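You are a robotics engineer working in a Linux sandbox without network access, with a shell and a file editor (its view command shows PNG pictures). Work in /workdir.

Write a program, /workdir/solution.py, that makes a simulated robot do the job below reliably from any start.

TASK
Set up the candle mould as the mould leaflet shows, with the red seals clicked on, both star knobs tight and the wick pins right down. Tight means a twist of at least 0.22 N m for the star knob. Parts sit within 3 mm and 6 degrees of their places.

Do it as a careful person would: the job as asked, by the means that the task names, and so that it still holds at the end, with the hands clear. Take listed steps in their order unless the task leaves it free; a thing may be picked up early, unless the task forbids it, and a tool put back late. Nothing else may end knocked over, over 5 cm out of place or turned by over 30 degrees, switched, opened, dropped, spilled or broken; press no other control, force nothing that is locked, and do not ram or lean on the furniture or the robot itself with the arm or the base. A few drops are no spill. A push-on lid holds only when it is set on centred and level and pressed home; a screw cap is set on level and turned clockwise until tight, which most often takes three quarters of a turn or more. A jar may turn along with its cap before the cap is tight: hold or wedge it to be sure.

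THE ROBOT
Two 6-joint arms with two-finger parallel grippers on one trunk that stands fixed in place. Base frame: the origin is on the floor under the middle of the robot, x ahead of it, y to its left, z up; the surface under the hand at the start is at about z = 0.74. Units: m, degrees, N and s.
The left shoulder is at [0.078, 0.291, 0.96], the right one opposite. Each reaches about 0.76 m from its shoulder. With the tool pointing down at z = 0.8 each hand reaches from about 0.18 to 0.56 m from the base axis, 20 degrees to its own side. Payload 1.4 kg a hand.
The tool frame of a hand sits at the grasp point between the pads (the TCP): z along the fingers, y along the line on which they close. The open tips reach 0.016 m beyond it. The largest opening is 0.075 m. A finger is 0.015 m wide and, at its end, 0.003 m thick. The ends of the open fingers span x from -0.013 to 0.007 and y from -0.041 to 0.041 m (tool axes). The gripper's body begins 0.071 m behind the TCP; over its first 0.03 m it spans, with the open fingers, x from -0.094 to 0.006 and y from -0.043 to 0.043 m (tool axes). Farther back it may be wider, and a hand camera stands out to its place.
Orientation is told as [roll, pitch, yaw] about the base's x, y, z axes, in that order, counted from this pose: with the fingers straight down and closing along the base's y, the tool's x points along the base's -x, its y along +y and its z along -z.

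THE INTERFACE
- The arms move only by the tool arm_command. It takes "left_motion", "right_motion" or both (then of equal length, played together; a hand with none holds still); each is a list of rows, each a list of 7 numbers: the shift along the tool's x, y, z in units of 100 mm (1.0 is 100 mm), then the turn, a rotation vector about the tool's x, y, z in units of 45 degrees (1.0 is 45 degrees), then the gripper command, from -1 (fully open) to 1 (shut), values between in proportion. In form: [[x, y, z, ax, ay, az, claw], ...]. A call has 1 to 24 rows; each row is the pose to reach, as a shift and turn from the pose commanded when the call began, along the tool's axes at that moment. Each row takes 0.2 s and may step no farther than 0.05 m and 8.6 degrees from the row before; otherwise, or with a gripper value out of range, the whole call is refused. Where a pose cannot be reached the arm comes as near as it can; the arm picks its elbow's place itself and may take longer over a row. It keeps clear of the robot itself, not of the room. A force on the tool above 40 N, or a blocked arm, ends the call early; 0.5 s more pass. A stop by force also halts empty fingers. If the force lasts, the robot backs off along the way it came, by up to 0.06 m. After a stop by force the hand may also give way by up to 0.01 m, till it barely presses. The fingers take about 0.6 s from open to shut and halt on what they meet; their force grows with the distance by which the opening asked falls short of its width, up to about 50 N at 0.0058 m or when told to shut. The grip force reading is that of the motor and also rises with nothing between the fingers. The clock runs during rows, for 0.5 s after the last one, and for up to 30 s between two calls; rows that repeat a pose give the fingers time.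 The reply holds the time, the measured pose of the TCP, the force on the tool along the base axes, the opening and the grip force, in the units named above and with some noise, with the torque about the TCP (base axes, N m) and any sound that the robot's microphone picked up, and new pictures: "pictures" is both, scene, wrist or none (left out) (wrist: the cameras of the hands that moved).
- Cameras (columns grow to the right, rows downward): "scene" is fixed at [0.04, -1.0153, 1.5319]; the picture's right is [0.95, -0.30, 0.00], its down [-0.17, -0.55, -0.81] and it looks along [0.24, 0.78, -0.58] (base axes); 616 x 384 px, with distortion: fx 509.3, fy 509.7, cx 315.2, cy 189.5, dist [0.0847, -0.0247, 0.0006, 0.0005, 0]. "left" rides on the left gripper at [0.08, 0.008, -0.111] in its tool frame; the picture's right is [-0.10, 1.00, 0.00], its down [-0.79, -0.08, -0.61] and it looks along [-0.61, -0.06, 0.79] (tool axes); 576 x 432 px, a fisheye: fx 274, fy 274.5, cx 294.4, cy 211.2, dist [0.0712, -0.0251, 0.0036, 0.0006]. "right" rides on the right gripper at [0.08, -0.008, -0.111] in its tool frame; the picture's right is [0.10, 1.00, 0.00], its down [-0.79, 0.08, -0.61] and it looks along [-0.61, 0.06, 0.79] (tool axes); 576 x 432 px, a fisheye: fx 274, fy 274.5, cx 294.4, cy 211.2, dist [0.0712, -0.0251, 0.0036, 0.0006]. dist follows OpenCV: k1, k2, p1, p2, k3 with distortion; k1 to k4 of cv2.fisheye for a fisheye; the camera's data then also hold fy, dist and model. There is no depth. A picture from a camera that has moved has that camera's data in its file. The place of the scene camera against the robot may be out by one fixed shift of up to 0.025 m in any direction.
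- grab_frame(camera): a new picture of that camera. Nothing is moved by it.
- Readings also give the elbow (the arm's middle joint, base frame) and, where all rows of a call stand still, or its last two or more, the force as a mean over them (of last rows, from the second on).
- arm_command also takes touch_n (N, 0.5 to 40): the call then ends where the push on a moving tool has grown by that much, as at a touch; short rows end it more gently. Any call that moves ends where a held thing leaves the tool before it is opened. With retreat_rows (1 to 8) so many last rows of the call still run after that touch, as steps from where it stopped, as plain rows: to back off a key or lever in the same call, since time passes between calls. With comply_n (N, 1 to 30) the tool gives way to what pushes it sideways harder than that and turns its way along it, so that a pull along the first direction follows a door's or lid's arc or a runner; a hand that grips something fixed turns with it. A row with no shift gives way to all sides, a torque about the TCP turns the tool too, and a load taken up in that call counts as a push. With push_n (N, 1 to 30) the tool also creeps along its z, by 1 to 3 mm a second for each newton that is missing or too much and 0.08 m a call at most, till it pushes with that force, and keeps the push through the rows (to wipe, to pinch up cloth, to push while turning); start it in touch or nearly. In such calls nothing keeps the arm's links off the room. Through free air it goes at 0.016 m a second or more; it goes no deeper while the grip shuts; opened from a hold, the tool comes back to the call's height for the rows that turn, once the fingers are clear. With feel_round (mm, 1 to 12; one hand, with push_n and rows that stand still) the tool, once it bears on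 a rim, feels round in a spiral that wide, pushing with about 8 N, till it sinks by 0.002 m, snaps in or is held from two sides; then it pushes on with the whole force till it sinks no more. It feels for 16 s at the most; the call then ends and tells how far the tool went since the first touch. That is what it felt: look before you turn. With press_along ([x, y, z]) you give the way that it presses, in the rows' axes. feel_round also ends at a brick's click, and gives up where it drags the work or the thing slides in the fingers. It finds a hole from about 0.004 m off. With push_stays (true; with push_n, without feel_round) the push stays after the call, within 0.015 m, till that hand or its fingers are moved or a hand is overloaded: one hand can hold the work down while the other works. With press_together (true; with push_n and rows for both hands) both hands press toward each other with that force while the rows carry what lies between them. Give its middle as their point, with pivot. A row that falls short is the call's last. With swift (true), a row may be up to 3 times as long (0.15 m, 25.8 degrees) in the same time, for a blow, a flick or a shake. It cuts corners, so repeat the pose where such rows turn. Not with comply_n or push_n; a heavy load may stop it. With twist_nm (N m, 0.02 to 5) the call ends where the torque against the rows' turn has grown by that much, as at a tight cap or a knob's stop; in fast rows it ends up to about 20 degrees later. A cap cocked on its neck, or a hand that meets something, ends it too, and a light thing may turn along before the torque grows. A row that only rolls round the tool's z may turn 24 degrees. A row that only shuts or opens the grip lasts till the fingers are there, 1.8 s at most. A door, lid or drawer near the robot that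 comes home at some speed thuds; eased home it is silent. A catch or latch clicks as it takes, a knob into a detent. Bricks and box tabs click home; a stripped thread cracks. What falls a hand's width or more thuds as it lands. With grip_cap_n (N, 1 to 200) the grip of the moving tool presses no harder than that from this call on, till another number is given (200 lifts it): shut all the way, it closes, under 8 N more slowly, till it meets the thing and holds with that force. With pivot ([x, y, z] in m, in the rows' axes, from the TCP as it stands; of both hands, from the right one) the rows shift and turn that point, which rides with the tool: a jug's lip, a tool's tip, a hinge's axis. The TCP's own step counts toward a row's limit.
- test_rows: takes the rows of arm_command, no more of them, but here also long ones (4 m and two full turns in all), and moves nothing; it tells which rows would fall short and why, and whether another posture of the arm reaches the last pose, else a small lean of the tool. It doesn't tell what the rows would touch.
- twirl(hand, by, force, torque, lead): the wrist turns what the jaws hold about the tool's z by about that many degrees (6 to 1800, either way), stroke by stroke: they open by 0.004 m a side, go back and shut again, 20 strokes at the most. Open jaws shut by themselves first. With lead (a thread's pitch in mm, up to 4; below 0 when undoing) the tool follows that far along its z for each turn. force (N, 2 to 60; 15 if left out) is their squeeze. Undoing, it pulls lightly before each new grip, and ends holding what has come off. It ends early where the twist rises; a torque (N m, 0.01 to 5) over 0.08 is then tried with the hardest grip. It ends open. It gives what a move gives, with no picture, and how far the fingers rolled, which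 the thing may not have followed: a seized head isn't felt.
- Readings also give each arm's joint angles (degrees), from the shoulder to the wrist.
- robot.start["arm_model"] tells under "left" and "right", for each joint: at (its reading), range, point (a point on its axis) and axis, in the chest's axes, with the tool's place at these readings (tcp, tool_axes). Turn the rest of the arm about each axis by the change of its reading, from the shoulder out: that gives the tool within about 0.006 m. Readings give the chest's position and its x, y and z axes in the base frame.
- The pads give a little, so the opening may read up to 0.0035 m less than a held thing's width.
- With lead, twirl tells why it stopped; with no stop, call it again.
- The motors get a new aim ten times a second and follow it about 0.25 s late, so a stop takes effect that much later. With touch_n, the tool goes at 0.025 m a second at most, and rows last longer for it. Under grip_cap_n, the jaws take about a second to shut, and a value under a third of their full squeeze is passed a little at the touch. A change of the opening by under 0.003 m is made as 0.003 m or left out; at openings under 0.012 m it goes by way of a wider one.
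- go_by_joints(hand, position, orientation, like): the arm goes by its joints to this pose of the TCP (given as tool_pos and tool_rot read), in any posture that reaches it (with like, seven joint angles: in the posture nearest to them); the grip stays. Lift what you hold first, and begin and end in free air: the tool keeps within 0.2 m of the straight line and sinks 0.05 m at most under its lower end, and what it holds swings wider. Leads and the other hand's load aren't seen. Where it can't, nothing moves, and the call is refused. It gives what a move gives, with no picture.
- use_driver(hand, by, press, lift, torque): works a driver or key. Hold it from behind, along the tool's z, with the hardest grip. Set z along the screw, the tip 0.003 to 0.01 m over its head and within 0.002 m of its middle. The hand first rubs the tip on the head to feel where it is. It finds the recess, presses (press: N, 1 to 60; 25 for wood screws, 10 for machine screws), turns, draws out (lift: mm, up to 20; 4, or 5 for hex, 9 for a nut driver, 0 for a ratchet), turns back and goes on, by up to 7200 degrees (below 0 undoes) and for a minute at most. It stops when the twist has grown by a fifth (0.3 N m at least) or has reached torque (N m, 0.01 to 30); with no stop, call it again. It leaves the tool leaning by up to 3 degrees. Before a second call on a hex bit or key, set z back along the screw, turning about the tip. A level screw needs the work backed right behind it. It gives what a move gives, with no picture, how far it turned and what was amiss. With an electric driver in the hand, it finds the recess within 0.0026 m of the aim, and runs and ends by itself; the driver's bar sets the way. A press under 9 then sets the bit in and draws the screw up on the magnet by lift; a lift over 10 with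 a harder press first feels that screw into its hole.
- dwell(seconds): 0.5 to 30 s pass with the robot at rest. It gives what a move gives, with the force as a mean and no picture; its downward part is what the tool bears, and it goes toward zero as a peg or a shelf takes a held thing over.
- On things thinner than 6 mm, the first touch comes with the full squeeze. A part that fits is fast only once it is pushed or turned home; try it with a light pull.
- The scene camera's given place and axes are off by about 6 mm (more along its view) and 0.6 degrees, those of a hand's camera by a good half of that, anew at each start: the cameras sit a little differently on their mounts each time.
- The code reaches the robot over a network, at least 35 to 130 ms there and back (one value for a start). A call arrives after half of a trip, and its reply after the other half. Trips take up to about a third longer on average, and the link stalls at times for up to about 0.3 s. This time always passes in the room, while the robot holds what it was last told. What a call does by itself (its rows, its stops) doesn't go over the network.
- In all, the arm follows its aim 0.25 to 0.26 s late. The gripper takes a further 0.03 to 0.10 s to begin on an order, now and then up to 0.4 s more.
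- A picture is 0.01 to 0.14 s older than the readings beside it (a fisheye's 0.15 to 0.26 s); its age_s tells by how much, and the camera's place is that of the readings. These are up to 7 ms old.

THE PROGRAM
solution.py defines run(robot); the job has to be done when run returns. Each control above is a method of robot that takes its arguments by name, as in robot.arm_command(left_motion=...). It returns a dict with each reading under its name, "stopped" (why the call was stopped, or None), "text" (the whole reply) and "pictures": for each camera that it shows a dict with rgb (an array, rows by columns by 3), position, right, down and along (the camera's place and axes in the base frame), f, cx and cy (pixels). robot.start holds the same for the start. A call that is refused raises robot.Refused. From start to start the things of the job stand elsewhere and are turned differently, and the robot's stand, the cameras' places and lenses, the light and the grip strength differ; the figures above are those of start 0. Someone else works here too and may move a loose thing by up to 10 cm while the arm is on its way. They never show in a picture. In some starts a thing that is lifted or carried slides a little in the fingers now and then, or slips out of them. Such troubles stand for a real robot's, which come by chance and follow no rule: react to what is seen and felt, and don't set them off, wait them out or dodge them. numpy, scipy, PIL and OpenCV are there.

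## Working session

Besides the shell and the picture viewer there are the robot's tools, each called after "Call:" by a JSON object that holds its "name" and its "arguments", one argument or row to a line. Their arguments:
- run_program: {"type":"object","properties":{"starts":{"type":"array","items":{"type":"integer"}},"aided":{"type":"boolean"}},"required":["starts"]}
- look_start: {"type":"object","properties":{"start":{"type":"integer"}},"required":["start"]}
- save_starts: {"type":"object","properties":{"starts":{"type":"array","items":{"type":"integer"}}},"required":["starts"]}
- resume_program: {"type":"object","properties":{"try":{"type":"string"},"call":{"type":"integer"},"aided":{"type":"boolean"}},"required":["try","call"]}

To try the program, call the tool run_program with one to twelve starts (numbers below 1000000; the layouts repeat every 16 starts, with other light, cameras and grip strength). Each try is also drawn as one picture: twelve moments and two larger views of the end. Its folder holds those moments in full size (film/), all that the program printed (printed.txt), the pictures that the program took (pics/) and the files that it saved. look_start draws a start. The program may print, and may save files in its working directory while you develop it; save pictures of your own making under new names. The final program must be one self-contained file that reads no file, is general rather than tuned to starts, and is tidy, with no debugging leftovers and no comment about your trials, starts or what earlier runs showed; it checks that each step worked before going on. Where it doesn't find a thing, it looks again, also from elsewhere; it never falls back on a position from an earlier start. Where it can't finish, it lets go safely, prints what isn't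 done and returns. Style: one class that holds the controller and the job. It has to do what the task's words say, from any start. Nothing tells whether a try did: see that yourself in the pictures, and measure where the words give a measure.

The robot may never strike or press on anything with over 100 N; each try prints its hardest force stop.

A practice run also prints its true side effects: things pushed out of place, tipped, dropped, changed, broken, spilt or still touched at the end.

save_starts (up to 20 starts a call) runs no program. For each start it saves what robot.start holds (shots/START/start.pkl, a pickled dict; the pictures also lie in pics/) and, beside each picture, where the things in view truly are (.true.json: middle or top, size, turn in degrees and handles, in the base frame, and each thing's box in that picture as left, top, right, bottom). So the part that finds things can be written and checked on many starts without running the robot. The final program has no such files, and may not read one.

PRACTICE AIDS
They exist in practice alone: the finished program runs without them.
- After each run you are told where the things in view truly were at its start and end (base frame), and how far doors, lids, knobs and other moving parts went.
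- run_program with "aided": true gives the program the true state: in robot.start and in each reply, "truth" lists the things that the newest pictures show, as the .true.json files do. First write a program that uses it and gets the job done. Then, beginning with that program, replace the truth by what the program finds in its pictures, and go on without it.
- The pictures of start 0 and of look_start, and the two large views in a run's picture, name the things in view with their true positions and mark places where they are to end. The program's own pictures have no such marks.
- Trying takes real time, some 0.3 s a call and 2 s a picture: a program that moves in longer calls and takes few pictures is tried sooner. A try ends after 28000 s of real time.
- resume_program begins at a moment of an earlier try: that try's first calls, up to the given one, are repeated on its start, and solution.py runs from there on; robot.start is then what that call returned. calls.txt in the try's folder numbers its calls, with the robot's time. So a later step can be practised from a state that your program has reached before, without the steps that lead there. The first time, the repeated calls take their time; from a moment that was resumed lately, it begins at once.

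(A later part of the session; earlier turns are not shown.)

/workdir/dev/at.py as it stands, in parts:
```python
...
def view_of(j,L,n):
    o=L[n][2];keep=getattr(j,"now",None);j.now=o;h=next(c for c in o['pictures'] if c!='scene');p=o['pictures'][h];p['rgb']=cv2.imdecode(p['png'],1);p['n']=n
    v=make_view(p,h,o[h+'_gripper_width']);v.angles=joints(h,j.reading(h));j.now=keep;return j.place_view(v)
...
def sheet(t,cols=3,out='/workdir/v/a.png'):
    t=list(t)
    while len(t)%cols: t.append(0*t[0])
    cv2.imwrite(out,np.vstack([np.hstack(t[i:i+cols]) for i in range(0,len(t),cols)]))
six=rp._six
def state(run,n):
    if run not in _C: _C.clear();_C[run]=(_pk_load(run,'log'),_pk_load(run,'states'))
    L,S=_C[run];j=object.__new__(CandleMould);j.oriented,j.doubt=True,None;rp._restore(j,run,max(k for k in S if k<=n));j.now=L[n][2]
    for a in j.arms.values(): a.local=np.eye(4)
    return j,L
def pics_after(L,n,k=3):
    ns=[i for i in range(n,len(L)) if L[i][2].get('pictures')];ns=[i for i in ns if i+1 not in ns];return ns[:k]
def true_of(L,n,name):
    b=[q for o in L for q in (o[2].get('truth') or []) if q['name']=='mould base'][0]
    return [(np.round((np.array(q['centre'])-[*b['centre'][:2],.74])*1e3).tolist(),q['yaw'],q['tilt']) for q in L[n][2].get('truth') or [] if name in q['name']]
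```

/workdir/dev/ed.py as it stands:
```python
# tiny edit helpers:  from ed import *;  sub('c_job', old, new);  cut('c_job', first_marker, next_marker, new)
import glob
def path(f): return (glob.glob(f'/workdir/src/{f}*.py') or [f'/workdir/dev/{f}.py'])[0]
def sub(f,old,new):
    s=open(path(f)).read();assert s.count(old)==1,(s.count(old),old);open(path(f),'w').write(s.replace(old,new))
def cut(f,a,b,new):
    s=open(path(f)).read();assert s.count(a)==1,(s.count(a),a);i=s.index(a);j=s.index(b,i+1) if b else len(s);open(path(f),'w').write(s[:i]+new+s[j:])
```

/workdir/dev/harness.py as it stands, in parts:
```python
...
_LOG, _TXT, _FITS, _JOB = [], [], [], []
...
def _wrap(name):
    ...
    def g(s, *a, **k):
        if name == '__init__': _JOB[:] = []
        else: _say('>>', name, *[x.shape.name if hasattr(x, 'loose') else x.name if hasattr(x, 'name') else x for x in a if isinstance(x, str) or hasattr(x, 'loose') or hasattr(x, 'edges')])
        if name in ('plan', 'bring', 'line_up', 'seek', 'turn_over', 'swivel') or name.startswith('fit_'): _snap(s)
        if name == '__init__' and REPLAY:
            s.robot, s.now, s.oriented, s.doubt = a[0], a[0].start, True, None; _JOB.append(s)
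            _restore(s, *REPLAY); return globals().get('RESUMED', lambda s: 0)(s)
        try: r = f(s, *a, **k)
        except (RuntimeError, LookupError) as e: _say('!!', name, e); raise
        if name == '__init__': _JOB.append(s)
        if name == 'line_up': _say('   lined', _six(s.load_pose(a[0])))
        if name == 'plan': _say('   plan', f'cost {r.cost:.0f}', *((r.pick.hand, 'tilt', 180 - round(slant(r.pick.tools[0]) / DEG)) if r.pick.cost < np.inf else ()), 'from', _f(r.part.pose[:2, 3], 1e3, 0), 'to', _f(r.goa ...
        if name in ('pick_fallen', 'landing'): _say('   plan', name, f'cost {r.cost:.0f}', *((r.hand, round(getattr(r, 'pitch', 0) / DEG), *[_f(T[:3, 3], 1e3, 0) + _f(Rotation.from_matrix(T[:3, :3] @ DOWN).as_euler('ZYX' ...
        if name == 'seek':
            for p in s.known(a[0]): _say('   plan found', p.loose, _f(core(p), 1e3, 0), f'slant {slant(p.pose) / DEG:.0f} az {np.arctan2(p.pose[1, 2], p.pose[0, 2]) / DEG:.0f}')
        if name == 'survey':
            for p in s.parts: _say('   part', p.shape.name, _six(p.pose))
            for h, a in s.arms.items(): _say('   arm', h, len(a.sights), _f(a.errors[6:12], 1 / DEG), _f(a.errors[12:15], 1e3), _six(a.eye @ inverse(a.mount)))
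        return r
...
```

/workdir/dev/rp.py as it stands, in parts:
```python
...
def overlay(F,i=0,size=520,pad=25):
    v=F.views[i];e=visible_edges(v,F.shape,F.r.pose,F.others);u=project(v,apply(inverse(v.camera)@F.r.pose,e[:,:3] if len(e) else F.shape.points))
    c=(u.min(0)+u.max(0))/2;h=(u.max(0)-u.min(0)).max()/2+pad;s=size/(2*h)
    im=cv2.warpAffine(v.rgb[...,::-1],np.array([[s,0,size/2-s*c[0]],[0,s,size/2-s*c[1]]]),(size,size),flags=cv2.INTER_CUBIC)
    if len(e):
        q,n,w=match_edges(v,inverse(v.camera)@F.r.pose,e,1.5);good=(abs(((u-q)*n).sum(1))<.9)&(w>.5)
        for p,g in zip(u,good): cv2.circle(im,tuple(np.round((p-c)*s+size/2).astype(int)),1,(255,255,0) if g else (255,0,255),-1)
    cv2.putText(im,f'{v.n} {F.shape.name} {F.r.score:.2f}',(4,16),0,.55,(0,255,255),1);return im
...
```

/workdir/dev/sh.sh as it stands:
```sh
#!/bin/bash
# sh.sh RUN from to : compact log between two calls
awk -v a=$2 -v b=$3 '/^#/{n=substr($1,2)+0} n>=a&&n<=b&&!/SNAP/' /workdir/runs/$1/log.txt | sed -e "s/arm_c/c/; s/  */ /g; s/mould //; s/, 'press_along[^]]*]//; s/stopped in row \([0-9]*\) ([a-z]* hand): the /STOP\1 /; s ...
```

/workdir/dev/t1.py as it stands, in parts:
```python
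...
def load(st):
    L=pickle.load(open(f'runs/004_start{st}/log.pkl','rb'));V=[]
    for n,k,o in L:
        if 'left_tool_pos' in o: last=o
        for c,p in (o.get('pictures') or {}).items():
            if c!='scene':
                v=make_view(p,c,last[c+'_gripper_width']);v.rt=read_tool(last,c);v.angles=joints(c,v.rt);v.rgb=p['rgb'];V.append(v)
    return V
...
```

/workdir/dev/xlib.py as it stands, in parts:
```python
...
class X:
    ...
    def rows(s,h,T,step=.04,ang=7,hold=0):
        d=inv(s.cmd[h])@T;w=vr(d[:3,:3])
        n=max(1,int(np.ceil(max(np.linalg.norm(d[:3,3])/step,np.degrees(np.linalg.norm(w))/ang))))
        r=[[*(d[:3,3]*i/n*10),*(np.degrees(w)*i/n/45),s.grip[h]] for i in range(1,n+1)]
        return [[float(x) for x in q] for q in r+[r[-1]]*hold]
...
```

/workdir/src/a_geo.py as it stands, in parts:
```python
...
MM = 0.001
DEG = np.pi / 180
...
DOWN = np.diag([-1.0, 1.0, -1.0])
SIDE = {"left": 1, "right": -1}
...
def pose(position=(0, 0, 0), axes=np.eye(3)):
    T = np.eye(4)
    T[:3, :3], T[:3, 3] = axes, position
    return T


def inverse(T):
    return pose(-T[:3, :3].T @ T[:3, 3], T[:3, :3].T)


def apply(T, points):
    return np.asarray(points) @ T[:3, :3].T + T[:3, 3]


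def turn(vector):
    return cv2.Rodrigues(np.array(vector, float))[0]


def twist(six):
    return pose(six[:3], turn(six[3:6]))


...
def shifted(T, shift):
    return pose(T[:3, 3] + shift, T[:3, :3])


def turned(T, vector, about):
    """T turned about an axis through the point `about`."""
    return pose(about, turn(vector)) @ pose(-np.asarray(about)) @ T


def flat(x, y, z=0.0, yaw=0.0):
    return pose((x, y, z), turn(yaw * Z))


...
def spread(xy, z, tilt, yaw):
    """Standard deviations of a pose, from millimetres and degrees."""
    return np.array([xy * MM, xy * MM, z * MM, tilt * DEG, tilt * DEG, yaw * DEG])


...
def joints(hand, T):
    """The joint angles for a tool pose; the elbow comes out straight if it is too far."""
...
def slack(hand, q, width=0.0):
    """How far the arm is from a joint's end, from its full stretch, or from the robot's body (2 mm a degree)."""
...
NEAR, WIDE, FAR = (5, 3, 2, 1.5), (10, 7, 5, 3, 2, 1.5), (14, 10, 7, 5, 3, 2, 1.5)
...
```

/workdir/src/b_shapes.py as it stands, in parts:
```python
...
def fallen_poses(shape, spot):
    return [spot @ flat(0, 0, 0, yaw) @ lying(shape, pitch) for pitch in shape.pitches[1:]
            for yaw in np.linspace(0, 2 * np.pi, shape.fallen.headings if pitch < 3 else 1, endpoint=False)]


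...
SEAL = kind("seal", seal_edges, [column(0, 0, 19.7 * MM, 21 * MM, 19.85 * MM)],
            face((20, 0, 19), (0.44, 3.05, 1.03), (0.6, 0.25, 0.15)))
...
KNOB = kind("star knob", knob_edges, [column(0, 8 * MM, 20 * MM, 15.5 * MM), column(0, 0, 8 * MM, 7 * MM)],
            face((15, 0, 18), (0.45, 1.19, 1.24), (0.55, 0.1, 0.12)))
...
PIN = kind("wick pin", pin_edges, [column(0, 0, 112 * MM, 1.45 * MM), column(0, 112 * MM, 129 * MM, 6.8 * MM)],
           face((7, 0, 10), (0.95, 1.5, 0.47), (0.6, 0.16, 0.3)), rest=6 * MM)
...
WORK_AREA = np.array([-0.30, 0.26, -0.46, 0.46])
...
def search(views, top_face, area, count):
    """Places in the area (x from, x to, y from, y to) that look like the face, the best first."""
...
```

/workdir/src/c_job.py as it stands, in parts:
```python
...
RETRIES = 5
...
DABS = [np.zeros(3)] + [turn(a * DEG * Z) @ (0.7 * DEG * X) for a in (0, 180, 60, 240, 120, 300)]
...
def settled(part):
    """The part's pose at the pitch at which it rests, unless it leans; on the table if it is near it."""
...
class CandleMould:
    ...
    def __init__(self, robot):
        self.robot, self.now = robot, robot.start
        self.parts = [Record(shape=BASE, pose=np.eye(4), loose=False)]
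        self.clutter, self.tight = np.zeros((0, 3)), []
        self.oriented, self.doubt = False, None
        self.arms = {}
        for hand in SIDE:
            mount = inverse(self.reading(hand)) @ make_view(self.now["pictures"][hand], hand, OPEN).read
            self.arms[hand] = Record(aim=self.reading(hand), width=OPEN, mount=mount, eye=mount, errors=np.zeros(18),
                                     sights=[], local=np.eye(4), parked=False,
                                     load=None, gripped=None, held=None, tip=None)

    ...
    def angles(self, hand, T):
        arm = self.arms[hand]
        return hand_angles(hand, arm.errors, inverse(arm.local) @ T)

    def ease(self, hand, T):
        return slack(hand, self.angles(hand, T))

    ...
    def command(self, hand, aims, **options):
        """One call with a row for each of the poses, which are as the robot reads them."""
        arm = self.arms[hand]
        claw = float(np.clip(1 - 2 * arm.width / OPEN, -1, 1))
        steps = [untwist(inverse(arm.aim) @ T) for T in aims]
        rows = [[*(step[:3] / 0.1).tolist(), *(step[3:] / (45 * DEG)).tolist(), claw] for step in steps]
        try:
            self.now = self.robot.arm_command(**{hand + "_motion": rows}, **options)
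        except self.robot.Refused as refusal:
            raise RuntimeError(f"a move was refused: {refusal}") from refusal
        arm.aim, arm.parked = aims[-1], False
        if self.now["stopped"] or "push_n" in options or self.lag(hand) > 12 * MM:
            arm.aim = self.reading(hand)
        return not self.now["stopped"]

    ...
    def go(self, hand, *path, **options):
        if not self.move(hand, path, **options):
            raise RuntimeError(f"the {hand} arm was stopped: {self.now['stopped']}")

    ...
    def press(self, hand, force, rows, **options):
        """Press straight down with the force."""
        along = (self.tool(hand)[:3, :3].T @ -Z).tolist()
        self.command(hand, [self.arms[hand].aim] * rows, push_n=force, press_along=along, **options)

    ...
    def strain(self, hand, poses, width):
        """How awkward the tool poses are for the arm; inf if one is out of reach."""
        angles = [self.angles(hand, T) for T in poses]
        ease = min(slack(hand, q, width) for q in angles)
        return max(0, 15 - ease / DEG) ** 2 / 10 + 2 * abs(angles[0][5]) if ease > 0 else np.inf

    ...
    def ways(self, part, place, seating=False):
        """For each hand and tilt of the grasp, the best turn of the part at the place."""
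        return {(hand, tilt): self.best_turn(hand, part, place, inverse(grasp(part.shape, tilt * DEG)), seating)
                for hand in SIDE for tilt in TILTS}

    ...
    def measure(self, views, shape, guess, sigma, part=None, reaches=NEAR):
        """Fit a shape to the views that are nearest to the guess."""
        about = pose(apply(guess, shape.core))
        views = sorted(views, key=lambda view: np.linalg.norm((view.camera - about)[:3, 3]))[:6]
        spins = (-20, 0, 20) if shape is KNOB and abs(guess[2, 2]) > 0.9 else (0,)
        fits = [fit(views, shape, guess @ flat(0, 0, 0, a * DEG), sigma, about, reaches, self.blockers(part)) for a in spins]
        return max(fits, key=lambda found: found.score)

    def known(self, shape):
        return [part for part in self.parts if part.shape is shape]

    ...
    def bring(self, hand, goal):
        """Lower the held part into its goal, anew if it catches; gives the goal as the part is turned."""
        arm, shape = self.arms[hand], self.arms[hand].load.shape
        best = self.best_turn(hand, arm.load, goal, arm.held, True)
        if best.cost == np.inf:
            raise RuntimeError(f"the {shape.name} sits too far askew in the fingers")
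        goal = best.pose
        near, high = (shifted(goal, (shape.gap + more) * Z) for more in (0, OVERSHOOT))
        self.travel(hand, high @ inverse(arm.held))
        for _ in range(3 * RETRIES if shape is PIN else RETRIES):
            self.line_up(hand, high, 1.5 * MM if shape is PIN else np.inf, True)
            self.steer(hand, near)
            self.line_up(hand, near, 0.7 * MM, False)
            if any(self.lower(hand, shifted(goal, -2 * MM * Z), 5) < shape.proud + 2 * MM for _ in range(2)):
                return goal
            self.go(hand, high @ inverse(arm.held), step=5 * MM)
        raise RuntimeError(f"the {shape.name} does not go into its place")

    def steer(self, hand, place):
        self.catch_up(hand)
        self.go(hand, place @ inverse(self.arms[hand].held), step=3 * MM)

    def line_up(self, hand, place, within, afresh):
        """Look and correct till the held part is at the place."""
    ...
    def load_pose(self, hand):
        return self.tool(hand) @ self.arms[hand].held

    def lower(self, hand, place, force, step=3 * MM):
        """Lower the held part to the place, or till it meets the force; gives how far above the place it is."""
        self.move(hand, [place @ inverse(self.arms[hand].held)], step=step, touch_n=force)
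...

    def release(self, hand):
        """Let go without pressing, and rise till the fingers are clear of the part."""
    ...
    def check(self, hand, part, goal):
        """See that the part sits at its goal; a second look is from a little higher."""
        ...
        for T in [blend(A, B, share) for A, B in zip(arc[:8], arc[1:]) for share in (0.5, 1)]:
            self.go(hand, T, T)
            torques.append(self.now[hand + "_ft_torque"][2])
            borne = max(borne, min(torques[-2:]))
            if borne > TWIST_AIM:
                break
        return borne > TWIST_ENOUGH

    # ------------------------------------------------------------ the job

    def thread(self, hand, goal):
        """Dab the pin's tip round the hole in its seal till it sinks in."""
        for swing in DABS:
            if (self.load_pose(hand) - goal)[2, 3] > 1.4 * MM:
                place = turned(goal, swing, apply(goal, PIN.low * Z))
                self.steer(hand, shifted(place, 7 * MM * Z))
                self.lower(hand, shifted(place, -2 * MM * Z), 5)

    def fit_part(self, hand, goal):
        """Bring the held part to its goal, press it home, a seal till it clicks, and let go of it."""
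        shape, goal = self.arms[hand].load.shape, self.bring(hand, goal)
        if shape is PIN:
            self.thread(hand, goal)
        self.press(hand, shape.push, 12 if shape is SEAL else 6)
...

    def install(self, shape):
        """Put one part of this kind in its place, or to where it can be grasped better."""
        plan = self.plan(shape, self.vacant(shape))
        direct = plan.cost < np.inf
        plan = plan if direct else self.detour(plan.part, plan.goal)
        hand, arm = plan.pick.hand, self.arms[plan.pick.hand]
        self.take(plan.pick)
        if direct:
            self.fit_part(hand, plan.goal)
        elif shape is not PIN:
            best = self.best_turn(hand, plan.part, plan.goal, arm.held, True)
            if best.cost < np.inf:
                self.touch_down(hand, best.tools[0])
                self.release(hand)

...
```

View /workdir/v/a.png

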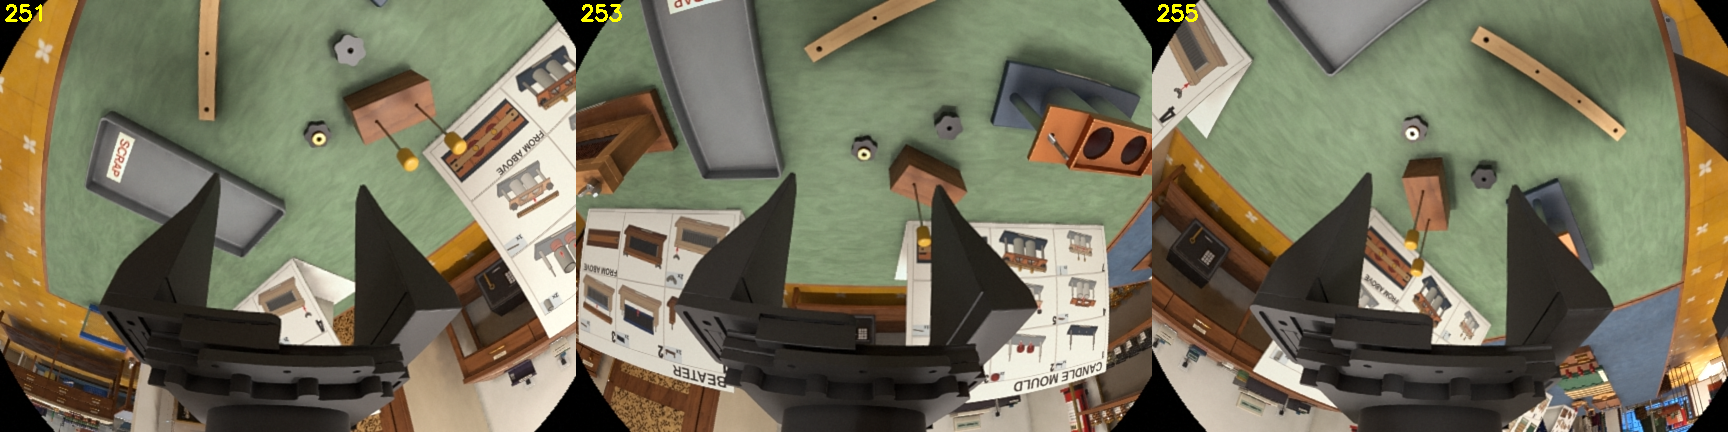

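```bash
cd /workdir && dev/sh.sh 025_start23 50 67 150 | grep -v "^>>" | awk '/fit base/{n++; if(n%2)next} {print}' | cut -c1-125; sed -n 745,862p runs/025_start23/log.txt | grep "fit star" | awk '{print $7,$0}' | sort -r | cut -d' ' -f2- | cut -c1-120 | head -8
```

```text
#50 127s l c2 {'grip_cap_n': 60} [77.0 232.7 20.3] [-15 -15 0] F [-1 1 0] [-0.03 0.01 0.03] w36.5 50N 
#51 128s l c4 [75.5 232.2 35.8] [-15 -15 0] load[80.1 230.1 15.5][0.1 0.6 -15.1] F [-2 1 0] [-0.02 -0.03 -0.01] w36.5 50N 
 true seal [81 232 25] -179.0 1 foot 15
#52 129s l c1P [75.2 231.6 36.3] [-15 -15 0] load[79.8 229.5 16.0][0.1 0.5 -15.1] F [-0 0 -1] [-0.01 -0.03 -0.02] w36.5 50N 
 true seal [81 232 26] -179.0 1 foot 15
#53 130s l c1P [75.3 231.5 36.4] [-15 -15 0] load[79.9 229.4 16.1][0.1 0.5 -15.1] F [0 1 -1] [0.00 0.01 0.00] w36.5 49N 
 true seal [81 232 26] -179.0 1 foot 15
 fit seal v[53] s0.53/63 b0.2 [80.8 229.1 15.3][0.1 0.6 -15.1] d [0.9 -0.2 -0.8] [0.1 0.1 0.0]
#54 134s l c17 [-3.2 37.9 58.8] [-60 -16 -0] load[-0.8 32.0 37.7][-0.2 -0.1 -59.9] F [-4 2 0] [0.02 0.01 0.02] w37.3 54N 
 true seal [-1 33 48] 137.0 3 foot 37
#55 135s l c1P [-3.5 37.6 56.3] [-60 -15 -0] load[-1.3 31.8 35.2][-0.2 0.1 -60.0] F [2 -2 -0] [0.01 0.02 0.00] w41.6 52N 
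 true seal [-1 33 45] 137.0 3 foot 34
#56 136s l c1P [-3.5 37.6 56.3] [-60 -15 -0] load[-1.3 31.8 35.2][-0.2 0.1 -60.0] F [2 -1 1] [-0.02 0.03 -0.03] w41.9 52N 
 true seal [-1 33 45] 137.0 3 foot 34
 fit base v[56] s0.67/246 b0.7 [0.0 -0.5 1.4][-0.2 -0.2 -0.1] d [0.0 -0.5 1.4] [-0.2 -0.2 -0.1]
 fit seal v[56] s0.85/82 b-0.1 [-0.9 32.4 34.0][-1.9 -1.6 -59.8] d [0.8 -0.5 -0.9] [-2.3 -0.8 0.1]
 lined [-0.9 32.4 34.0][-1.9 -1.6 -59.8]
#57 138s l c4 [-1.4 33.1 46.6] [-60 -13 1] load[1.0 28.3 25.3][-0.2 -0.5 -60.2] F [-4 4 0] [-0.01 0.00 -0.05] w41.9 52N 
 true seal [2 31 37] 137.0 1 foot 27
#58 139s l c1P [-1.3 33.1 47.0] [-60 -14 1] load[1.1 28.2 25.7][-0.2 -0.6 -60.2] F [-3 2 0] [-0.05 -0.01 -0.01] w41.9 52N 
 true seal [2 31 38] 137.0 1 foot 27
 fit base v[58] s0.58/247 b0.1 [-1.2 -2.5 -0.1][-0.1 0.3 -0.3] d [-1.2 -2.5 -0.1] [-0.1 0.3 -0.3]
 fit seal v[58] s0.93/82 b-0.1 [1.6 31.0 26.9][0.3 -0.9 -59.9] d [0.8 -0.2 -0.7] [-2.0 -0.7 0.1]
#59 140s l c2 [-0.1 34.8 44.4] [-60 -14 1] load[2.4 30.4 23.2][0.2 -0.4 -60.0] F [1 0 0] [0.00 -0.03 0.01] w41.9 52N 
 true seal [2 31 33] 137.0 1 foot 23
#60 141s l c1P [-0.2 34.9 44.2] [-60 -13 1] load[2.3 30.5 23.0][0.3 -0.3 -59.9] F [1 0 -0] [-0.02 -0.02 -0.02] w41.9 52N 
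 true seal [2 31 33] 137.0 1 foot 23
 fit base v[60] s0.49/241 b0.0 [0.2 -0.5 -1.3][0.4 -0.1 0.0] d [0.2 -0.5 -1.3] [0.4 -0.1 0.0]
 fit seal v[60] s0.86/82 b-0.2 [1.4 28.4 22.9][0.0 -0.2 -60.2] d [0.8 -0.1 -0.5] [-2.0 -0.8 0.1]
#61 142s l c1 [-4.4 36.6 41.5] [-60 -12 0] load[-2.2 32.4 20.4][0.2 0.8 -60.2] F [2 -3 -1] [0.02 0.04 -0.01] w41.9 52N 
 true seal [-2 34 30] 137.0 1 foot 19
#62 142s l c1P [-4.4 36.7 41.3] [-60 -12 0] load[-2.3 32.5 20.2][0.2 0.8 -60.2] F [3 -2 -1] [0.04 -0.01 -0.01] w41.9 52N 
 true seal [-2 34 30] 137.0 1 foot 19
 fit base v[62] s0.72/258 b0.5 [0.1 -1.4 1.3][-0.1 -0.3 -0.1] d [0.1 -1.4 1.3] [-0.1 -0.3 -0.1]
 fit seal v[62] s0.91/83 b-0.2 [-2.2 33.9 19.0][0.1 0.7 -60.2] d [0.8 -0.1 -0.5] [-2.2 -1.1 0.0]
#63 144s l c2 [-1.1 33.3 46.2] [-60 -13 0] load[1.2 28.9 25.2][-0.0 -0.1 -60.3] F [0 -0 1] [0.02 -0.01 -0.04] w41.9 52N 
 true seal [1 31 38] 137.0 1 foot 27
#64 145s l c1P [-1.5 33.4 45.9] [-60 -13 0] load[0.8 29.1 25.0][-0.0 0.1 -60.3] F [0 0 0] [0.00 0.02 0.03] w41.9 52N 
 true seal [0 32 36] 137.0 1 foot 26
 fit base v[64] s0.65/255 b0.4 [0.4 -3.7 0.6][-0.1 0.2 -0.3] d [0.4 -3.7 0.6] [-0.1 0.2 -0.3]
 fit seal v[64] s0.92/82 b-0.2 [-0.1 31.5 25.2][0.1 -0.2 -60.0] d [0.9 -0.4 -0.8] [-2.2 -0.9 0.1]
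#65 146s l c1 [-4.6 36.8 43.9] [-60 -13 0] load[-2.3 32.4 22.6][0.2 0.4 -60.1] F [-0 -0 0] [0.03 0.03 0.04] w41.9 52N 
 true seal [-2 32 34] 137.0 0 foot 24
#66 147s l c1P [-4.6 36.4 43.1] [-60 -13 0] load[-2.3 32.0 21.8][0.2 0.4 -60.1] F [0 -0 -1] [0.00 0.04 -0.03] w41.9 52N 
 true seal [-2 32 32] 137.0 1 foot 22
#67 148s l c1P [-4.6 36.4 43.1] [-60 -13 0] load[-2.3 32.0 21.8][0.2 0.4 -60.1] F [2 -0 -0] [0.02 0.01 0.00] w41.9 52N 
 true seal [-2 32 32] 137.0 1 foot 22
 fit base v[67] s0.71/256 b0.6 [0.3 -3.0 1.0][-0.1 -0.2 -0.2] d [0.3 -3.0 1.0] [-0.1 -0.2 -0.2]
 fit seal v[67] s0.93/83 b-0.3 [-2.5 32.0 21.4][0.4 1.3 -60.2] d [0.8 -0.1 -0.6] [-1.7 -0.6 0.1]
 lined [-2.5 32.0 21.4][0.4 1.3 -60.2]
   fit star knob v[251, 253, 255] s0.75/86 b0.2 [44.4 -164.3 0.2][-0.0 0.0 -121.0] d [0.4 -0.3 0.2] [-0.0 0.0 -11.0]
   fit star knob v[251, 253, 255] s0.74/71 b0.2 [44.6 -164.1 -0.0][0.0 -0.0 -65.2] d [0.6 -0.1 -0.0] [0.0 -0.0 4.8]
   fit star knob v[251, 253, 255] s0.72/303 b0.2 [44.4 -164.4 0.4][0.1 0.1 -123.8] d [0.5 1.3 0.4] [0.1 -0.0 -0.7]
   fit star knob v[251, 253, 255] s0.70/306 b0.2 [44.5 -164.6 0.4][0.1 0.0 -128.4] d [0.6 1.1 0.4] [0.0 -0.1 14.7]
   fit star knob v[251, 253, 255] s0.65/300 b0.2 [44.0 -165.2 1.5][-0.0 0.1 -116.7] d [0.1 0.5 1.5] [0.0 0.1 -13.6]
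   fit star knob v[251, 253, 255] s0.60/132 b-0.0 [49.4 -157.4 2.7][39.8 19.6 -118.2] d [1.0 -1.2 -1.8] [-3.7 0.7 -3.6]
   fit star knob v[255, 253, 251] s0.56/371 b0.5 [103.1 -448.5 11.4][0.4 58.1 1.2] d [0.1 -2.5 6.9] [0.7 18.1 1.0]
   fit star knob v[255, 253, 251] s0.56/370 b0.5 [102.3 -447.1 12.7][2.5 58.0 5.0] d [-1.9 3.4 8.2] [-0.9 18.6 -26.0]
```

```bash
cd /workdir && sed -n 184,283p runs/025_start25/log.txt | grep "^#\|lined\|true" | sed -e "s/arm_c/c/; s/  */ /g; s/, 'press_along[^]]*]//" | cut -c1-135 | tail -32; cat dev/err.py
```

```text
#85 201s r c1 [2.3 -34.2 43.8] [120 -20 -0] load[-0.6 -29.7 21.7][0.6 -0.3 120.1] F [3 1 -2] [0.00 0.04 0.04] w42.0 53N 
 true mould seal [0 30 24] -162.0 0 foot 14
 true mould seal [0 -30 32] -18.0 0 foot 22
#86 202s r c1P [1.9 -34.4 43.5] [120 -20 -0] load[-1.0 -29.9 21.4][0.6 -0.1 120.2] F [2 1 -1] [-0.03 0.06 0.01] w42.0 53N 
 true mould seal [0 30 24] -162.0 0 foot 14
 true mould seal [-1 -31 32] -18.0 0 foot 21
#87 203s r c1 [2.8 -33.7 43.8] [120 -20 -0] load[0.1 -29.4 21.8][0.2 -0.2 120.1] F [-1 0 -0] [0.02 -0.01 -0.03] w42.0 53N 
 true mould seal [0 30 24] -162.0 0 foot 14
 true mould seal [0 -29 32] -18.0 0 foot 22
#88 204s r c1P [2.9 -33.6 43.9] [120 -20 -0] load[0.2 -29.3 21.9][0.2 -0.2 120.1] F [0 -0 -1] [0.01 -0.02 0.00] w42.0 53N 
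 true mould seal [0 30 24] -162.0 0 foot 14
 true mould seal [0 -29 32] -18.0 0 foot 22
 lined [0.3 -29.4 21.9][0.3 -0.1 120.1]
#89 206s r c4 {'touch_n': 5} [4.0 -33.6 40.3] [121 -20 -1] load[1.3 -29.2 18.3][0.2 -0.3 120.2] F [0 -0 1] [-0.01 0.01 -0.03] w42.0 54N
 true mould seal [0 30 24] -162.0 0 foot 14
 true mould seal [1 -29 29] -18.0 1 foot 19
#90 209s r c12 {'push_n': 28} [1.3 -34.3 35.8] [120 -20 -0] load[-1.4 -29.9 13.8][0.5 -0.1 119.7] F [-0 -2 28] [-0.05 0.20 0.06] w42.0 
 true mould seal [0 30 24] -162.0 0 foot 14
 true mould seal [1 -29 29] -18.0 1 foot 19
#91 226s r c12 {'push_n': 28, 'feel_round': 3} [4.5 -37.1 39.2] [120 -21 -2] load[2.1 -32.1 17.3][0.5 -2.2 119.5] F [2 2 9] [-0.02 0.08
 true mould seal [0 30 24] -162.0 0 foot 14
 true mould seal [1 -29 29] -18.0 2 foot 18
#92 227s r c1 [4.1 -37.3 39.4] [121 -21 -2] load[1.7 -32.3 17.5][0.5 -2.2 119.9] F [-3 1 3] [0.03 0.00 -0.07] w42.0 53N 
 true mould seal [0 30 24] -162.0 0 foot 14
 true mould seal [1 -29 29] -18.0 2 foot 18
#93 228s r c2 [4.4 -35.8 40.0] [121 -21 -2] F [-2 -1 0] [0.02 -0.02 0.00] w60.1 0N 
#94 230s r c3 [2.1 -40.1 63.0] [121 -20 -1] F [0 1 -2] [-0.02 -0.04 0.01] w60.1 0N 
#95 230s r c1P [2.3 -39.9 63.8] [121 -20 -1] F [1 -1 -1] [0.01 -0.02 0.01] w60.1 0N 
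#96 231s r c1P [2.3 -39.9 63.8] [121 -20 -1] F [-0 -0 0] [-0.03 0.02 -0.03] w60.1 0N 
#97 233s r c1 [1.5 -38.4 83.8] [121 -20 -1] F [1 1 -0] [0.04 -0.02 0.00] w60.1 0N 
#98 234s r c1P [1.5 -38.4 83.8] [121 -20 -1] F [2 0 -1] [0.02 -0.01 0.01] w60.1 0N 
#99 235s r c1 [1.9 -38.5 103.6] [121 -20 -1] F [-0 -0 -0] [0.04 -0.01 0.00] w60.1 0N 
# estimated load minus truth at the end of each line-up before a lowering (aided runs)
import sys,re,glob,numpy as np
from collections import defaultdict
out=defaultdict(list)
for f in sorted(sum((glob.glob(f'/workdir/runs/{p}*/log.txt') for p in sys.argv[1:]),[])):
    L=open(f).read().split('\n');name=None
    for i,l in enumerate(L):
        m=re.match(r'>> plan (.*)',l)
        if m: name=m.group(1)
        if l.startswith('   lined') and i+1<len(L) and 'touch_n' in L[i+1] and name in ('seal','tube','star knob'):
            e=np.array(re.findall(r'\[(.*?)\]',l)[0].split(),float);j=i
            while not L[j].startswith('#'): j-=1
            yaw,tilt=map(float,re.findall(r'\[(.*?)\]',L[j])[1].split()[:2]);c=[]
            for k in range(j+1,i):
                g=re.match(r'\s+true '+name+r' \[(.*?)\] \S+ (\S+) foot (\d+)',L[k].replace('mould ',''))
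                if g: c.append(np.r_[np.array(g.group(1).split(),float)[:2],float(g.group(3))])
            if not c: continue
            t=min(c,key=lambda t:np.linalg.norm(t-e));d=e-t;a=np.radians(yaw)
            out[name].append((f.split('/')[-2].split('start')[1]+L[j].split()[0],-tilt,d[0]*np.cos(a)+d[1]*np.sin(a),d[1]*np.cos(a)-d[0]*np.sin(a),d[2]))
for k,v in out.items():
    print(k);v.sort(key=lambda r:r[1])
    print('  '.join(f'{r[0]} t{r[1]:.0f} ({r[2]:.1f} {r[3]:.1f} {r[4]:.1f})' for r in v));a=np.array([r[2:] for r in v]);print('  mean',a.mean(0).round(2),'sd',a.std(0).round(2))
```

```bash
cd /workdir && cat > dev/lag.py <<'EOF'
# joint lag (commanded minus read) at rest against the commanded history
import sys,pickle,glob;sys.path.insert(0,'/workdir/dev')
from rp import *
def read(o,h): return pose(o[h+'_tool_pos'],Rotation.from_euler('xyz',o[h+'_tool_rot'],degrees=True).as_matrix()@DOWN)
def chains(run):
    L=pickle.load(open(run+'/log.pkl','rb'));C={h:read(L[0][2],h) for h in SIDE};out={h:[[]] for h in SIDE}
    for i,(n,k,o) in enumerate(L[1:],1):
        h='left' if 'left_motion' in k else 'right';rows=k[h+'_motion']
        P=[C[h]@twist(np.r_[np.array(r[:3])*.1,np.array(r[3:6])*45*DEG]) for r in rows];C[h]=P[-1]
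        if o['stopped'] or 'push_n' in k or 'twist_nm' in k or 'out of reach' in o['text']: C[h]=read(o,h);out[h].append([]);continue
        out[h][-1].append(Record(i=i,cmd=np.array([joints(h,T) for T in P]),q=joints(h,read(o,h)),rest=len(rows)==1 and not np.any(rows[0][:6]) or bool(o.get('pictures')),F=o[h+'_wrist_force']))
    return out
if __name__=='__main__':
    c=chains('/workdir/runs/'+sys.argv[1]);a,b=int(sys.argv[2]),int(sys.argv[3])
    for h in c:
        for ch in c[h]:
            for p,r in zip(ch,ch[1:]):
                if a<=r.i<=b: print(r.i,h[0],'dcmd',rp._f if 0 else '',' '.join(f'{x:6.2f}' for x in (r.cmd[-1]-p.cmd[-1])/DEG),'| dq',' '.join(f'{x:6.2f}' for x in (r.q-p.q)/DEG),'| lag',' '.join(f'{x:6.2f}' for x in (r.cmd[-1]-r.q)/DEG))
EOF
python3 dev/lag.py 025_start23 50 67;echo; python3 dev/lag.py 025_start25 78 88; grep -h -A3 "push_n': 28" runs/02[345]*/log.txt | grep "^#.*push_n" | sed -e "s/.*push_n': 28/28/; s/'press_along[^]]*]//" | awk '{h=($0~/click/)?"click":"none"; f=($0~/feel/)?"feel":"press"; print f,h}' | sort | uniq -c
```

```text
50 l dcmd    0.00   0.00   0.00   0.00   0.00   0.00 | dq  -0.19  -0.23   0.50  -0.87  -0.18  -0.17 | lag   0.07   0.48  -0.69   0.62  -0.16  -0.07
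51 l dcmd   -0.01  -1.70  -1.38   3.09  -0.00  -0.01 | dq   0.11  -1.00  -1.77   3.37   0.03  -0.00 | lag  -0.04  -0.22  -0.30   0.33  -0.19  -0.08
52 l dcmd    0.00   0.00   0.00   0.00   0.00   0.00 | dq   0.07  -0.20   0.29  -0.19   0.02   0.07 | lag  -0.12  -0.02  -0.59   0.52  -0.21  -0.15
53 l dcmd    0.00   0.00   0.00   0.00   0.00   0.00 | dq   0.01   0.03  -0.08   0.05   0.00   0.01 | lag  -0.12  -0.05  -0.51   0.47  -0.21  -0.16
54 l dcmd   22.82   7.21 -18.57  11.45  -6.00 -21.32 | dq  22.65   6.08 -17.35  11.29  -6.24 -21.37 | lag   0.05   1.08  -1.72   0.62   0.03  -0.10
55 l dcmd    0.00   0.00   0.00   0.00   0.00   0.00 | dq   0.05   0.49  -0.41   0.15   0.00   0.02 | lag  -0.00   0.60  -1.31   0.48   0.03  -0.12
56 l dcmd    0.00   0.00   0.00   0.00   0.00   0.00 | dq   0.00   0.00   0.00   0.00   0.00   0.00 | lag  -0.00   0.60  -1.31   0.48   0.03  -0.12
57 l dcmd    0.63   6.93 -11.69   6.65   1.52   0.11 | dq   0.69   6.62 -11.36   6.10   1.41   0.00 | lag  -0.06   0.91  -1.64   1.03   0.14  -0.02
58 l dcmd    0.00   0.00   0.00   0.00   0.00   0.00 | dq   0.02  -0.36   0.65  -0.42   0.06   0.03 | lag  -0.08   1.27  -2.30   1.45   0.08  -0.05
59 l dcmd    0.06   2.95  -5.32   2.90  -0.45  -0.01 | dq  -0.05   2.62  -4.48   2.26  -0.17  -0.09 | lag   0.04   1.60  -3.13   2.09  -0.20   0.03
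60 l dcmd    0.00   0.00   0.00   0.00   0.00   0.00 | dq   0.01   0.31  -0.58   0.36   0.07   0.10 | lag   0.02   1.29  -2.55   1.73  -0.27  -0.07
61 l dcmd   -0.09  -1.73   3.53  -1.76   0.08   0.12 | dq  -0.07  -0.97   2.48  -0.52  -0.00  -0.07 | lag  -0.00   0.54  -1.51   0.49  -0.19   0.13
62 l dcmd    0.00   0.00   0.00   0.00   0.00   0.00 | dq  -0.01  -0.07   0.19  -0.12  -0.00  -0.01 | lag   0.01   0.61  -1.70   0.61  -0.19   0.14
63 l dcmd    0.15   1.93  -4.50   2.22   0.06   0.24 | dq   0.16   3.91  -9.31   4.64  -0.01   0.04 | lag  -0.01  -1.37   3.11  -1.81  -0.11   0.34
64 l dcmd    0.00   0.00   0.00   0.00   0.00   0.00 | dq  -0.00   0.50  -0.96   0.59  -0.05  -0.02 | lag  -0.00  -1.87   4.07  -2.40  -0.06   0.35
65 l dcmd    0.09   2.39  -4.49   2.28  -0.12   0.03 | dq   0.09  -0.41   1.38  -0.44   0.04   0.04 | lag  -0.01   0.93  -1.81   0.33  -0.22   0.34
66 l dcmd    0.00   0.00   0.00   0.00   0.00   0.00 | dq   0.03   0.83  -1.50   0.67   0.01   0.03 | lag  -0.04   0.10  -0.30  -0.35  -0.22   0.31
67 l dcmd    0.00   0.00   0.00   0.00   0.00   0.00 | dq   0.00   0.00   0.00   0.00   0.00   0.00 | lag  -0.04   0.10  -0.30  -0.35  -0.22   0.31

78 r dcmd   -0.02  -1.25  -2.08   3.33  -0.01  -0.02 | dq  -0.05  -0.76  -2.02   2.88   0.00  -0.05 | lag  -0.06   0.01  -0.76   0.67  -0.27  -0.00
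79 r dcmd    0.00   0.00   0.00   0.00   0.00   0.00 | dq  -0.01  -0.17   0.34  -0.26  -0.02  -0.01 | lag  -0.05   0.18  -1.10   0.93  -0.25   0.00
80 r dcmd  -10.30 -27.72  48.54   0.82 -16.68 -86.41 | dq -10.26 -27.91  47.92   1.50 -16.84 -86.25 | lag  -0.09   0.37  -0.48   0.25  -0.09  -0.16
81 r dcmd    0.00   0.00   0.00   0.00   0.00   0.00 | dq   0.00   0.19  -0.07   0.08   0.02  -0.07 | lag  -0.10   0.18  -0.41   0.17  -0.11  -0.09
82 r dcmd    0.00   0.00   0.00   0.00   0.00   0.00 | dq   0.00   0.01   0.01  -0.02   0.00   0.00 | lag  -0.10   0.17  -0.42   0.18  -0.11  -0.09
83 r dcmd   -0.08   1.01   0.96  -2.19  -0.42  -0.27 | dq  -0.11   1.01   0.57  -1.84  -0.22  -0.01 | lag  -0.06   0.17  -0.03  -0.17  -0.30  -0.34
84 r dcmd    0.00   0.00   0.00   0.00   0.00   0.00 | dq   0.01   0.06  -0.08   0.09   0.01   0.08 | lag  -0.07   0.11   0.05  -0.25  -0.31  -0.42
85 r dcmd    0.42  -0.32   0.78  -0.98   0.99   0.50 | dq   0.24  -0.13   0.93  -1.13   0.37   0.07 | lag   0.10  -0.08  -0.10  -0.10   0.31   0.01
86 r dcmd    0.00   0.00   0.00   0.00   0.00   0.00 | dq   0.04   0.03   0.02   0.07   0.11  -0.10 | lag   0.06  -0.11  -0.12  -0.17   0.20   0.11
87 r dcmd    0.09  -0.07  -0.17   0.17  -0.00   0.07 | dq   0.13  -0.01  -0.19  -0.02  -0.02   0.10 | lag   0.03  -0.18  -0.09   0.02   0.22   0.07
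88 r dcmd    0.00   0.00   0.00   0.00   0.00   0.00 | dq   0.01   0.01  -0.05   0.04  -0.00   0.01 | lag   0.02  -0.19  -0.04  -0.02   0.22   0.07
     18 feel none
     71 press none
```

```bash
cd /workdir && cat > /tmp/h.py <<'EOF'
import pickle,glob,numpy as np
for f in sorted(glob.glob('/workdir/runs/02[45]*/log.pkl')):
    L=pickle.load(open(f,'rb'));o2=[]
    for i,(n,k,o) in enumerate(L):
        if k.get('push_n')==28:
            z=[round(t['foot_top_z'][0]*1e3-740) for t in o.get('truth') or [] if 'seal' in t['name'] and abs(t['centre'][1]+.075)<.04 and t['centre'][2]>.76]
            o2.append(('F' if 'feel_round' in k else 'P')+('+' if o.get('heard') else '-')+str(max(z,default='')))
            if o.get('heard'): H=o['heard']
    print(f.split('/')[-2],' '.join(o2))
print(H)
EOF
python3 /tmp/h.py; cat > /tmp/t3.py <<'EOF'
import sys;sys.path.insert(0,'/workdir/dev')
from at import *
j,L=state('025_start23',45)
p=[p for p in j.known(SEAL) if p.pose[1,3]>.2][0]
for seat,pl in ((False,settled(p)),(True,SEAL.places[0])):
    w=j.ways(p,pl,seat)
    print([(k[0][0],k[1],round(v.cost),round(j.ease(k[0],v.tools[0])/DEG,1),round(j.ease(k[0],shifted(v.tools[0],.0195*Z))/DEG,1)) for k,v in w.items() if v.cost<1e9])
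EOF
python3 /tmp/t3.py
```

```text
024_start21 P- P- F- P+ P+
024_start23 P+14 P-14 P-14 F-14
024_start24 P+14 P+14
024_start25 P+14 P-19 P-19 F-19 P-16 P-16 F+14
024_start26 P+ P+
024_start27 P+ P+
024_start28 P+14 P+14
024_start29 P+ P- P- F- P- P- F+
024_start30 P+ P- P- F- P+
024_start33 P+14 P+14
024_start34 P+14 P+14
024_start36 P+ P+
025_start23 P-19 F-19 P+14 P+14
025_start25 P+14 P-19 F-18 P+14
025_start34 P+14 P+14
snap
[('l', 0, 9, np.float64(8.8), np.float64(7.8)), ('l', 5, 13, np.float64(6.2), np.float64(5.1)), ('l', 10, 12, np.float64(5.1), np.float64(4.0)), ('l', 15, 0, np.float64(15.9), np.float64(14.7)), ('l', 20, 0, np.float64(26.7), np.float64(25.5)), ('l', 25, 0, np.float64(37.5), np.float64(36.4)), ('l', 30, 0, np.float64(48.1), np.float64(47.1)), ('l', 35, 0, np.float64(58.4), np.float64(57.6)), ('l', 40, 0, np.float64(57.2), np.float64(57.6))]
[('l', 15, 25, np.float64(3.2), np.float64(1.9)), ('l', 20, 22, np.float64(13.2), np.float64(11.9)), ('l', 25, 51, np.float64(19.0), np.float64(17.7)), ('l', 40, 34, np.float64(40.2), np.float64(39.2)), ('r', 0, 35, np.float64(10.9), np.float64(9.6)), ('r', 5, 14, np.float64(8.7), np.float64(7.4)), ('r', 10, 6, np.float64(11.6), np.float64(10.2)), ('r', 15, 13, np.float64(10.8), np.float64(9.4)), ('r', 20, 28, np.float64(10.0), np.float64(8.6)), ('r', 35, 21, np.float64(7.5), np.float64(6.4)), ('r', 40, 16, np.float64(5.5), np.float64(4.4))]
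```

```bash
cd /workdir && cat > /tmp/e5.py <<'EOF'
import sys;sys.path.insert(0,'/workdir/dev')
from ed import *
sub('c_job','''        return max(0, 15 - ease / DEG) ** 2 / 10 + 2 * abs(angles[0][5]) if ease > 0 else np.inf''',
'''        return max(0, 15 - ease) ** 2 / 10 + 4 * max(0, 6 - ease) + 2 * abs(angles[0][5]) if ease > 0 else np.inf''')
sub('c_job','''        ease = min(slack(hand, q, width) for q in angles)
''','''        ease = min(slack(hand, q, width) for q in angles) / DEG
''')
sub('c_job','''        self.oriented, self.doubt = False, None
''','''        self.oriented, self.doubt, self.clicked = False, None, False
''')
sub('c_job','''        arm.aim, arm.parked = aims[-1], False
''','''        arm.aim, arm.parked, self.clicked = aims[-1], False, self.clicked or bool(self.now.get("heard"))
''')
sub('c_job','''        """Lower the held part into its goal, anew if it catches; gives the goal as the part is turned."""''',
'''        """Press the held part into its goal, anew if it catches; gives the goal as the part is turned."""''')
cut('c_job','        for _ in range(3 * RETRIES if shape is PIN','    def steer(','''        for _ in range(3 * RETRIES if shape in (PIN, SEAL) else RETRIES):
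            self.line_up(hand, high, 1.5 * MM if shape is PIN else np.inf, True)
            self.steer(hand, near)
            self.line_up(hand, near, 0.7 * MM, False)
            if self.seat(hand, goal):
                return goal
            self.go(hand, high @ inverse(arm.held), step=5 * MM)
        raise RuntimeError(f"the {shape.name} does not go into its place")

    def seat(self, hand, goal):
        """Lower the held part and press it home; False if it catches on the way, or if a seal doesn't click."""
        shape, self.clicked = self.arms[hand].load.shape, False
        if all(self.lower(hand, shifted(goal, -2 * MM * Z), 5) > shape.proud + 2 * MM for _ in range(2)):
            return False
        if shape is PIN:
            self.thread(hand, goal)
        self.press(hand, shape.push, 12 if shape is SEAL else 6)
        return self.clicked or shape is not SEAL

    def thread(self, hand, goal):
        """Dab the pin's tip round the hole in its seal till it sinks in."""
        for swing in DABS:
            if (self.load_pose(hand) - goal)[2, 3] > 1.4 * MM:
                place = turned(goal, swing, apply(goal, PIN.low * Z))
                self.steer(hand, shifted(place, 7 * MM * Z))
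                self.lower(hand, shifted(place, -2 * MM * Z), 5)

''')
cut('c_job','''    # ------------------------------------------------------------ the job''','    def install(','''    # ------------------------------------------------------------ the job

    def fit_part(self, hand, goal):
        goal = self.bring(hand, goal)
        self.check(hand, self.release(hand), goal)
        self.doubt = None

''')
sub('c_job','3 * RETRIES if shape in (PIN, SEAL) else','3 * RETRIES if shape is PIN or shape is SEAL else')
sub('harness','s.robot, s.now, s.oriented, s.doubt = a[0], a[0].start, True, None;','s.robot, s.now, s.oriented, s.doubt, s.clicked = a[0], a[0].start, True, None, False;')
EOF
python3 /tmp/e5.py; cat > /tmp/t2.py <<'EOF'
import sys,time;sys.path.insert(0,'/workdir/dev')
from at import *
run,n0='025_start23',248
j,L=state(run,n0)
for a in j.arms.values(): a.load=None
j.parts=[p for p in j.parts if not(p.shape is KNOB and p.pose[1,3]<-.2)]
ns=pics_after(L,n0,3);V=[view_of(j,L,n) for n in ns];print(true_of(L,ns[1],'knob'))
print([(np.round(S[:2,3]*1e3),round(np.linalg.norm((j.clutter-S[:3,3])[:,:2],axis=1).min()*1e3)) for S in search(V,KNOB.fallen.face,WORK_AREA,12)])
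rp._KEEP=True;rp._FITS.clear()
r=j.measure(V,KNOB,fallen_poses(KNOB,flat(.047,-.251))[-1],spread(5,5,4,10),None,WIDE);print(r.score,r.seen,six(r.pose))
F=next(f for f in rp._FITS if f.r is r);t=[overlay(F,i,330,10) for i in range(3)]
r=j.measure(V,KNOB,pose((.1031,-.4485,.0114),turn(58*DEG*Y)),spread(5,5,4,10),None,WIDE);print(r.score,r.seen,six(r.pose))
F=next(f for f in rp._FITS if f.r is r);t+=[overlay(F,i,330,10) for i in range(3)]
sheet(t,3)
EOF
python3 /tmp/t2.py
```

```text
[]
[(array([  44., -164.]), 188), (array([-136., -446.]), 96), (array([ 112., -446.]), 102), (array([-134., -384.]), 98), (array([-26.,  88.]), 206), (array([  80., -262.]), 171), (array([ 108., -386.]), 143), (array([-138., -418.]), 94), (array([246., -16.]), 42), (array([-276.,  -82.]), 28), (array([-234., -222.]), 3), (array([ 112., -418.]), 119)]
0.08302533391194332 290 [54.0 -254.5 23.9][25.8 178.0 -0.0]
0.5781339737855408 372 [103.8 -452.2 10.4][0.4 58.5 1.5]
```

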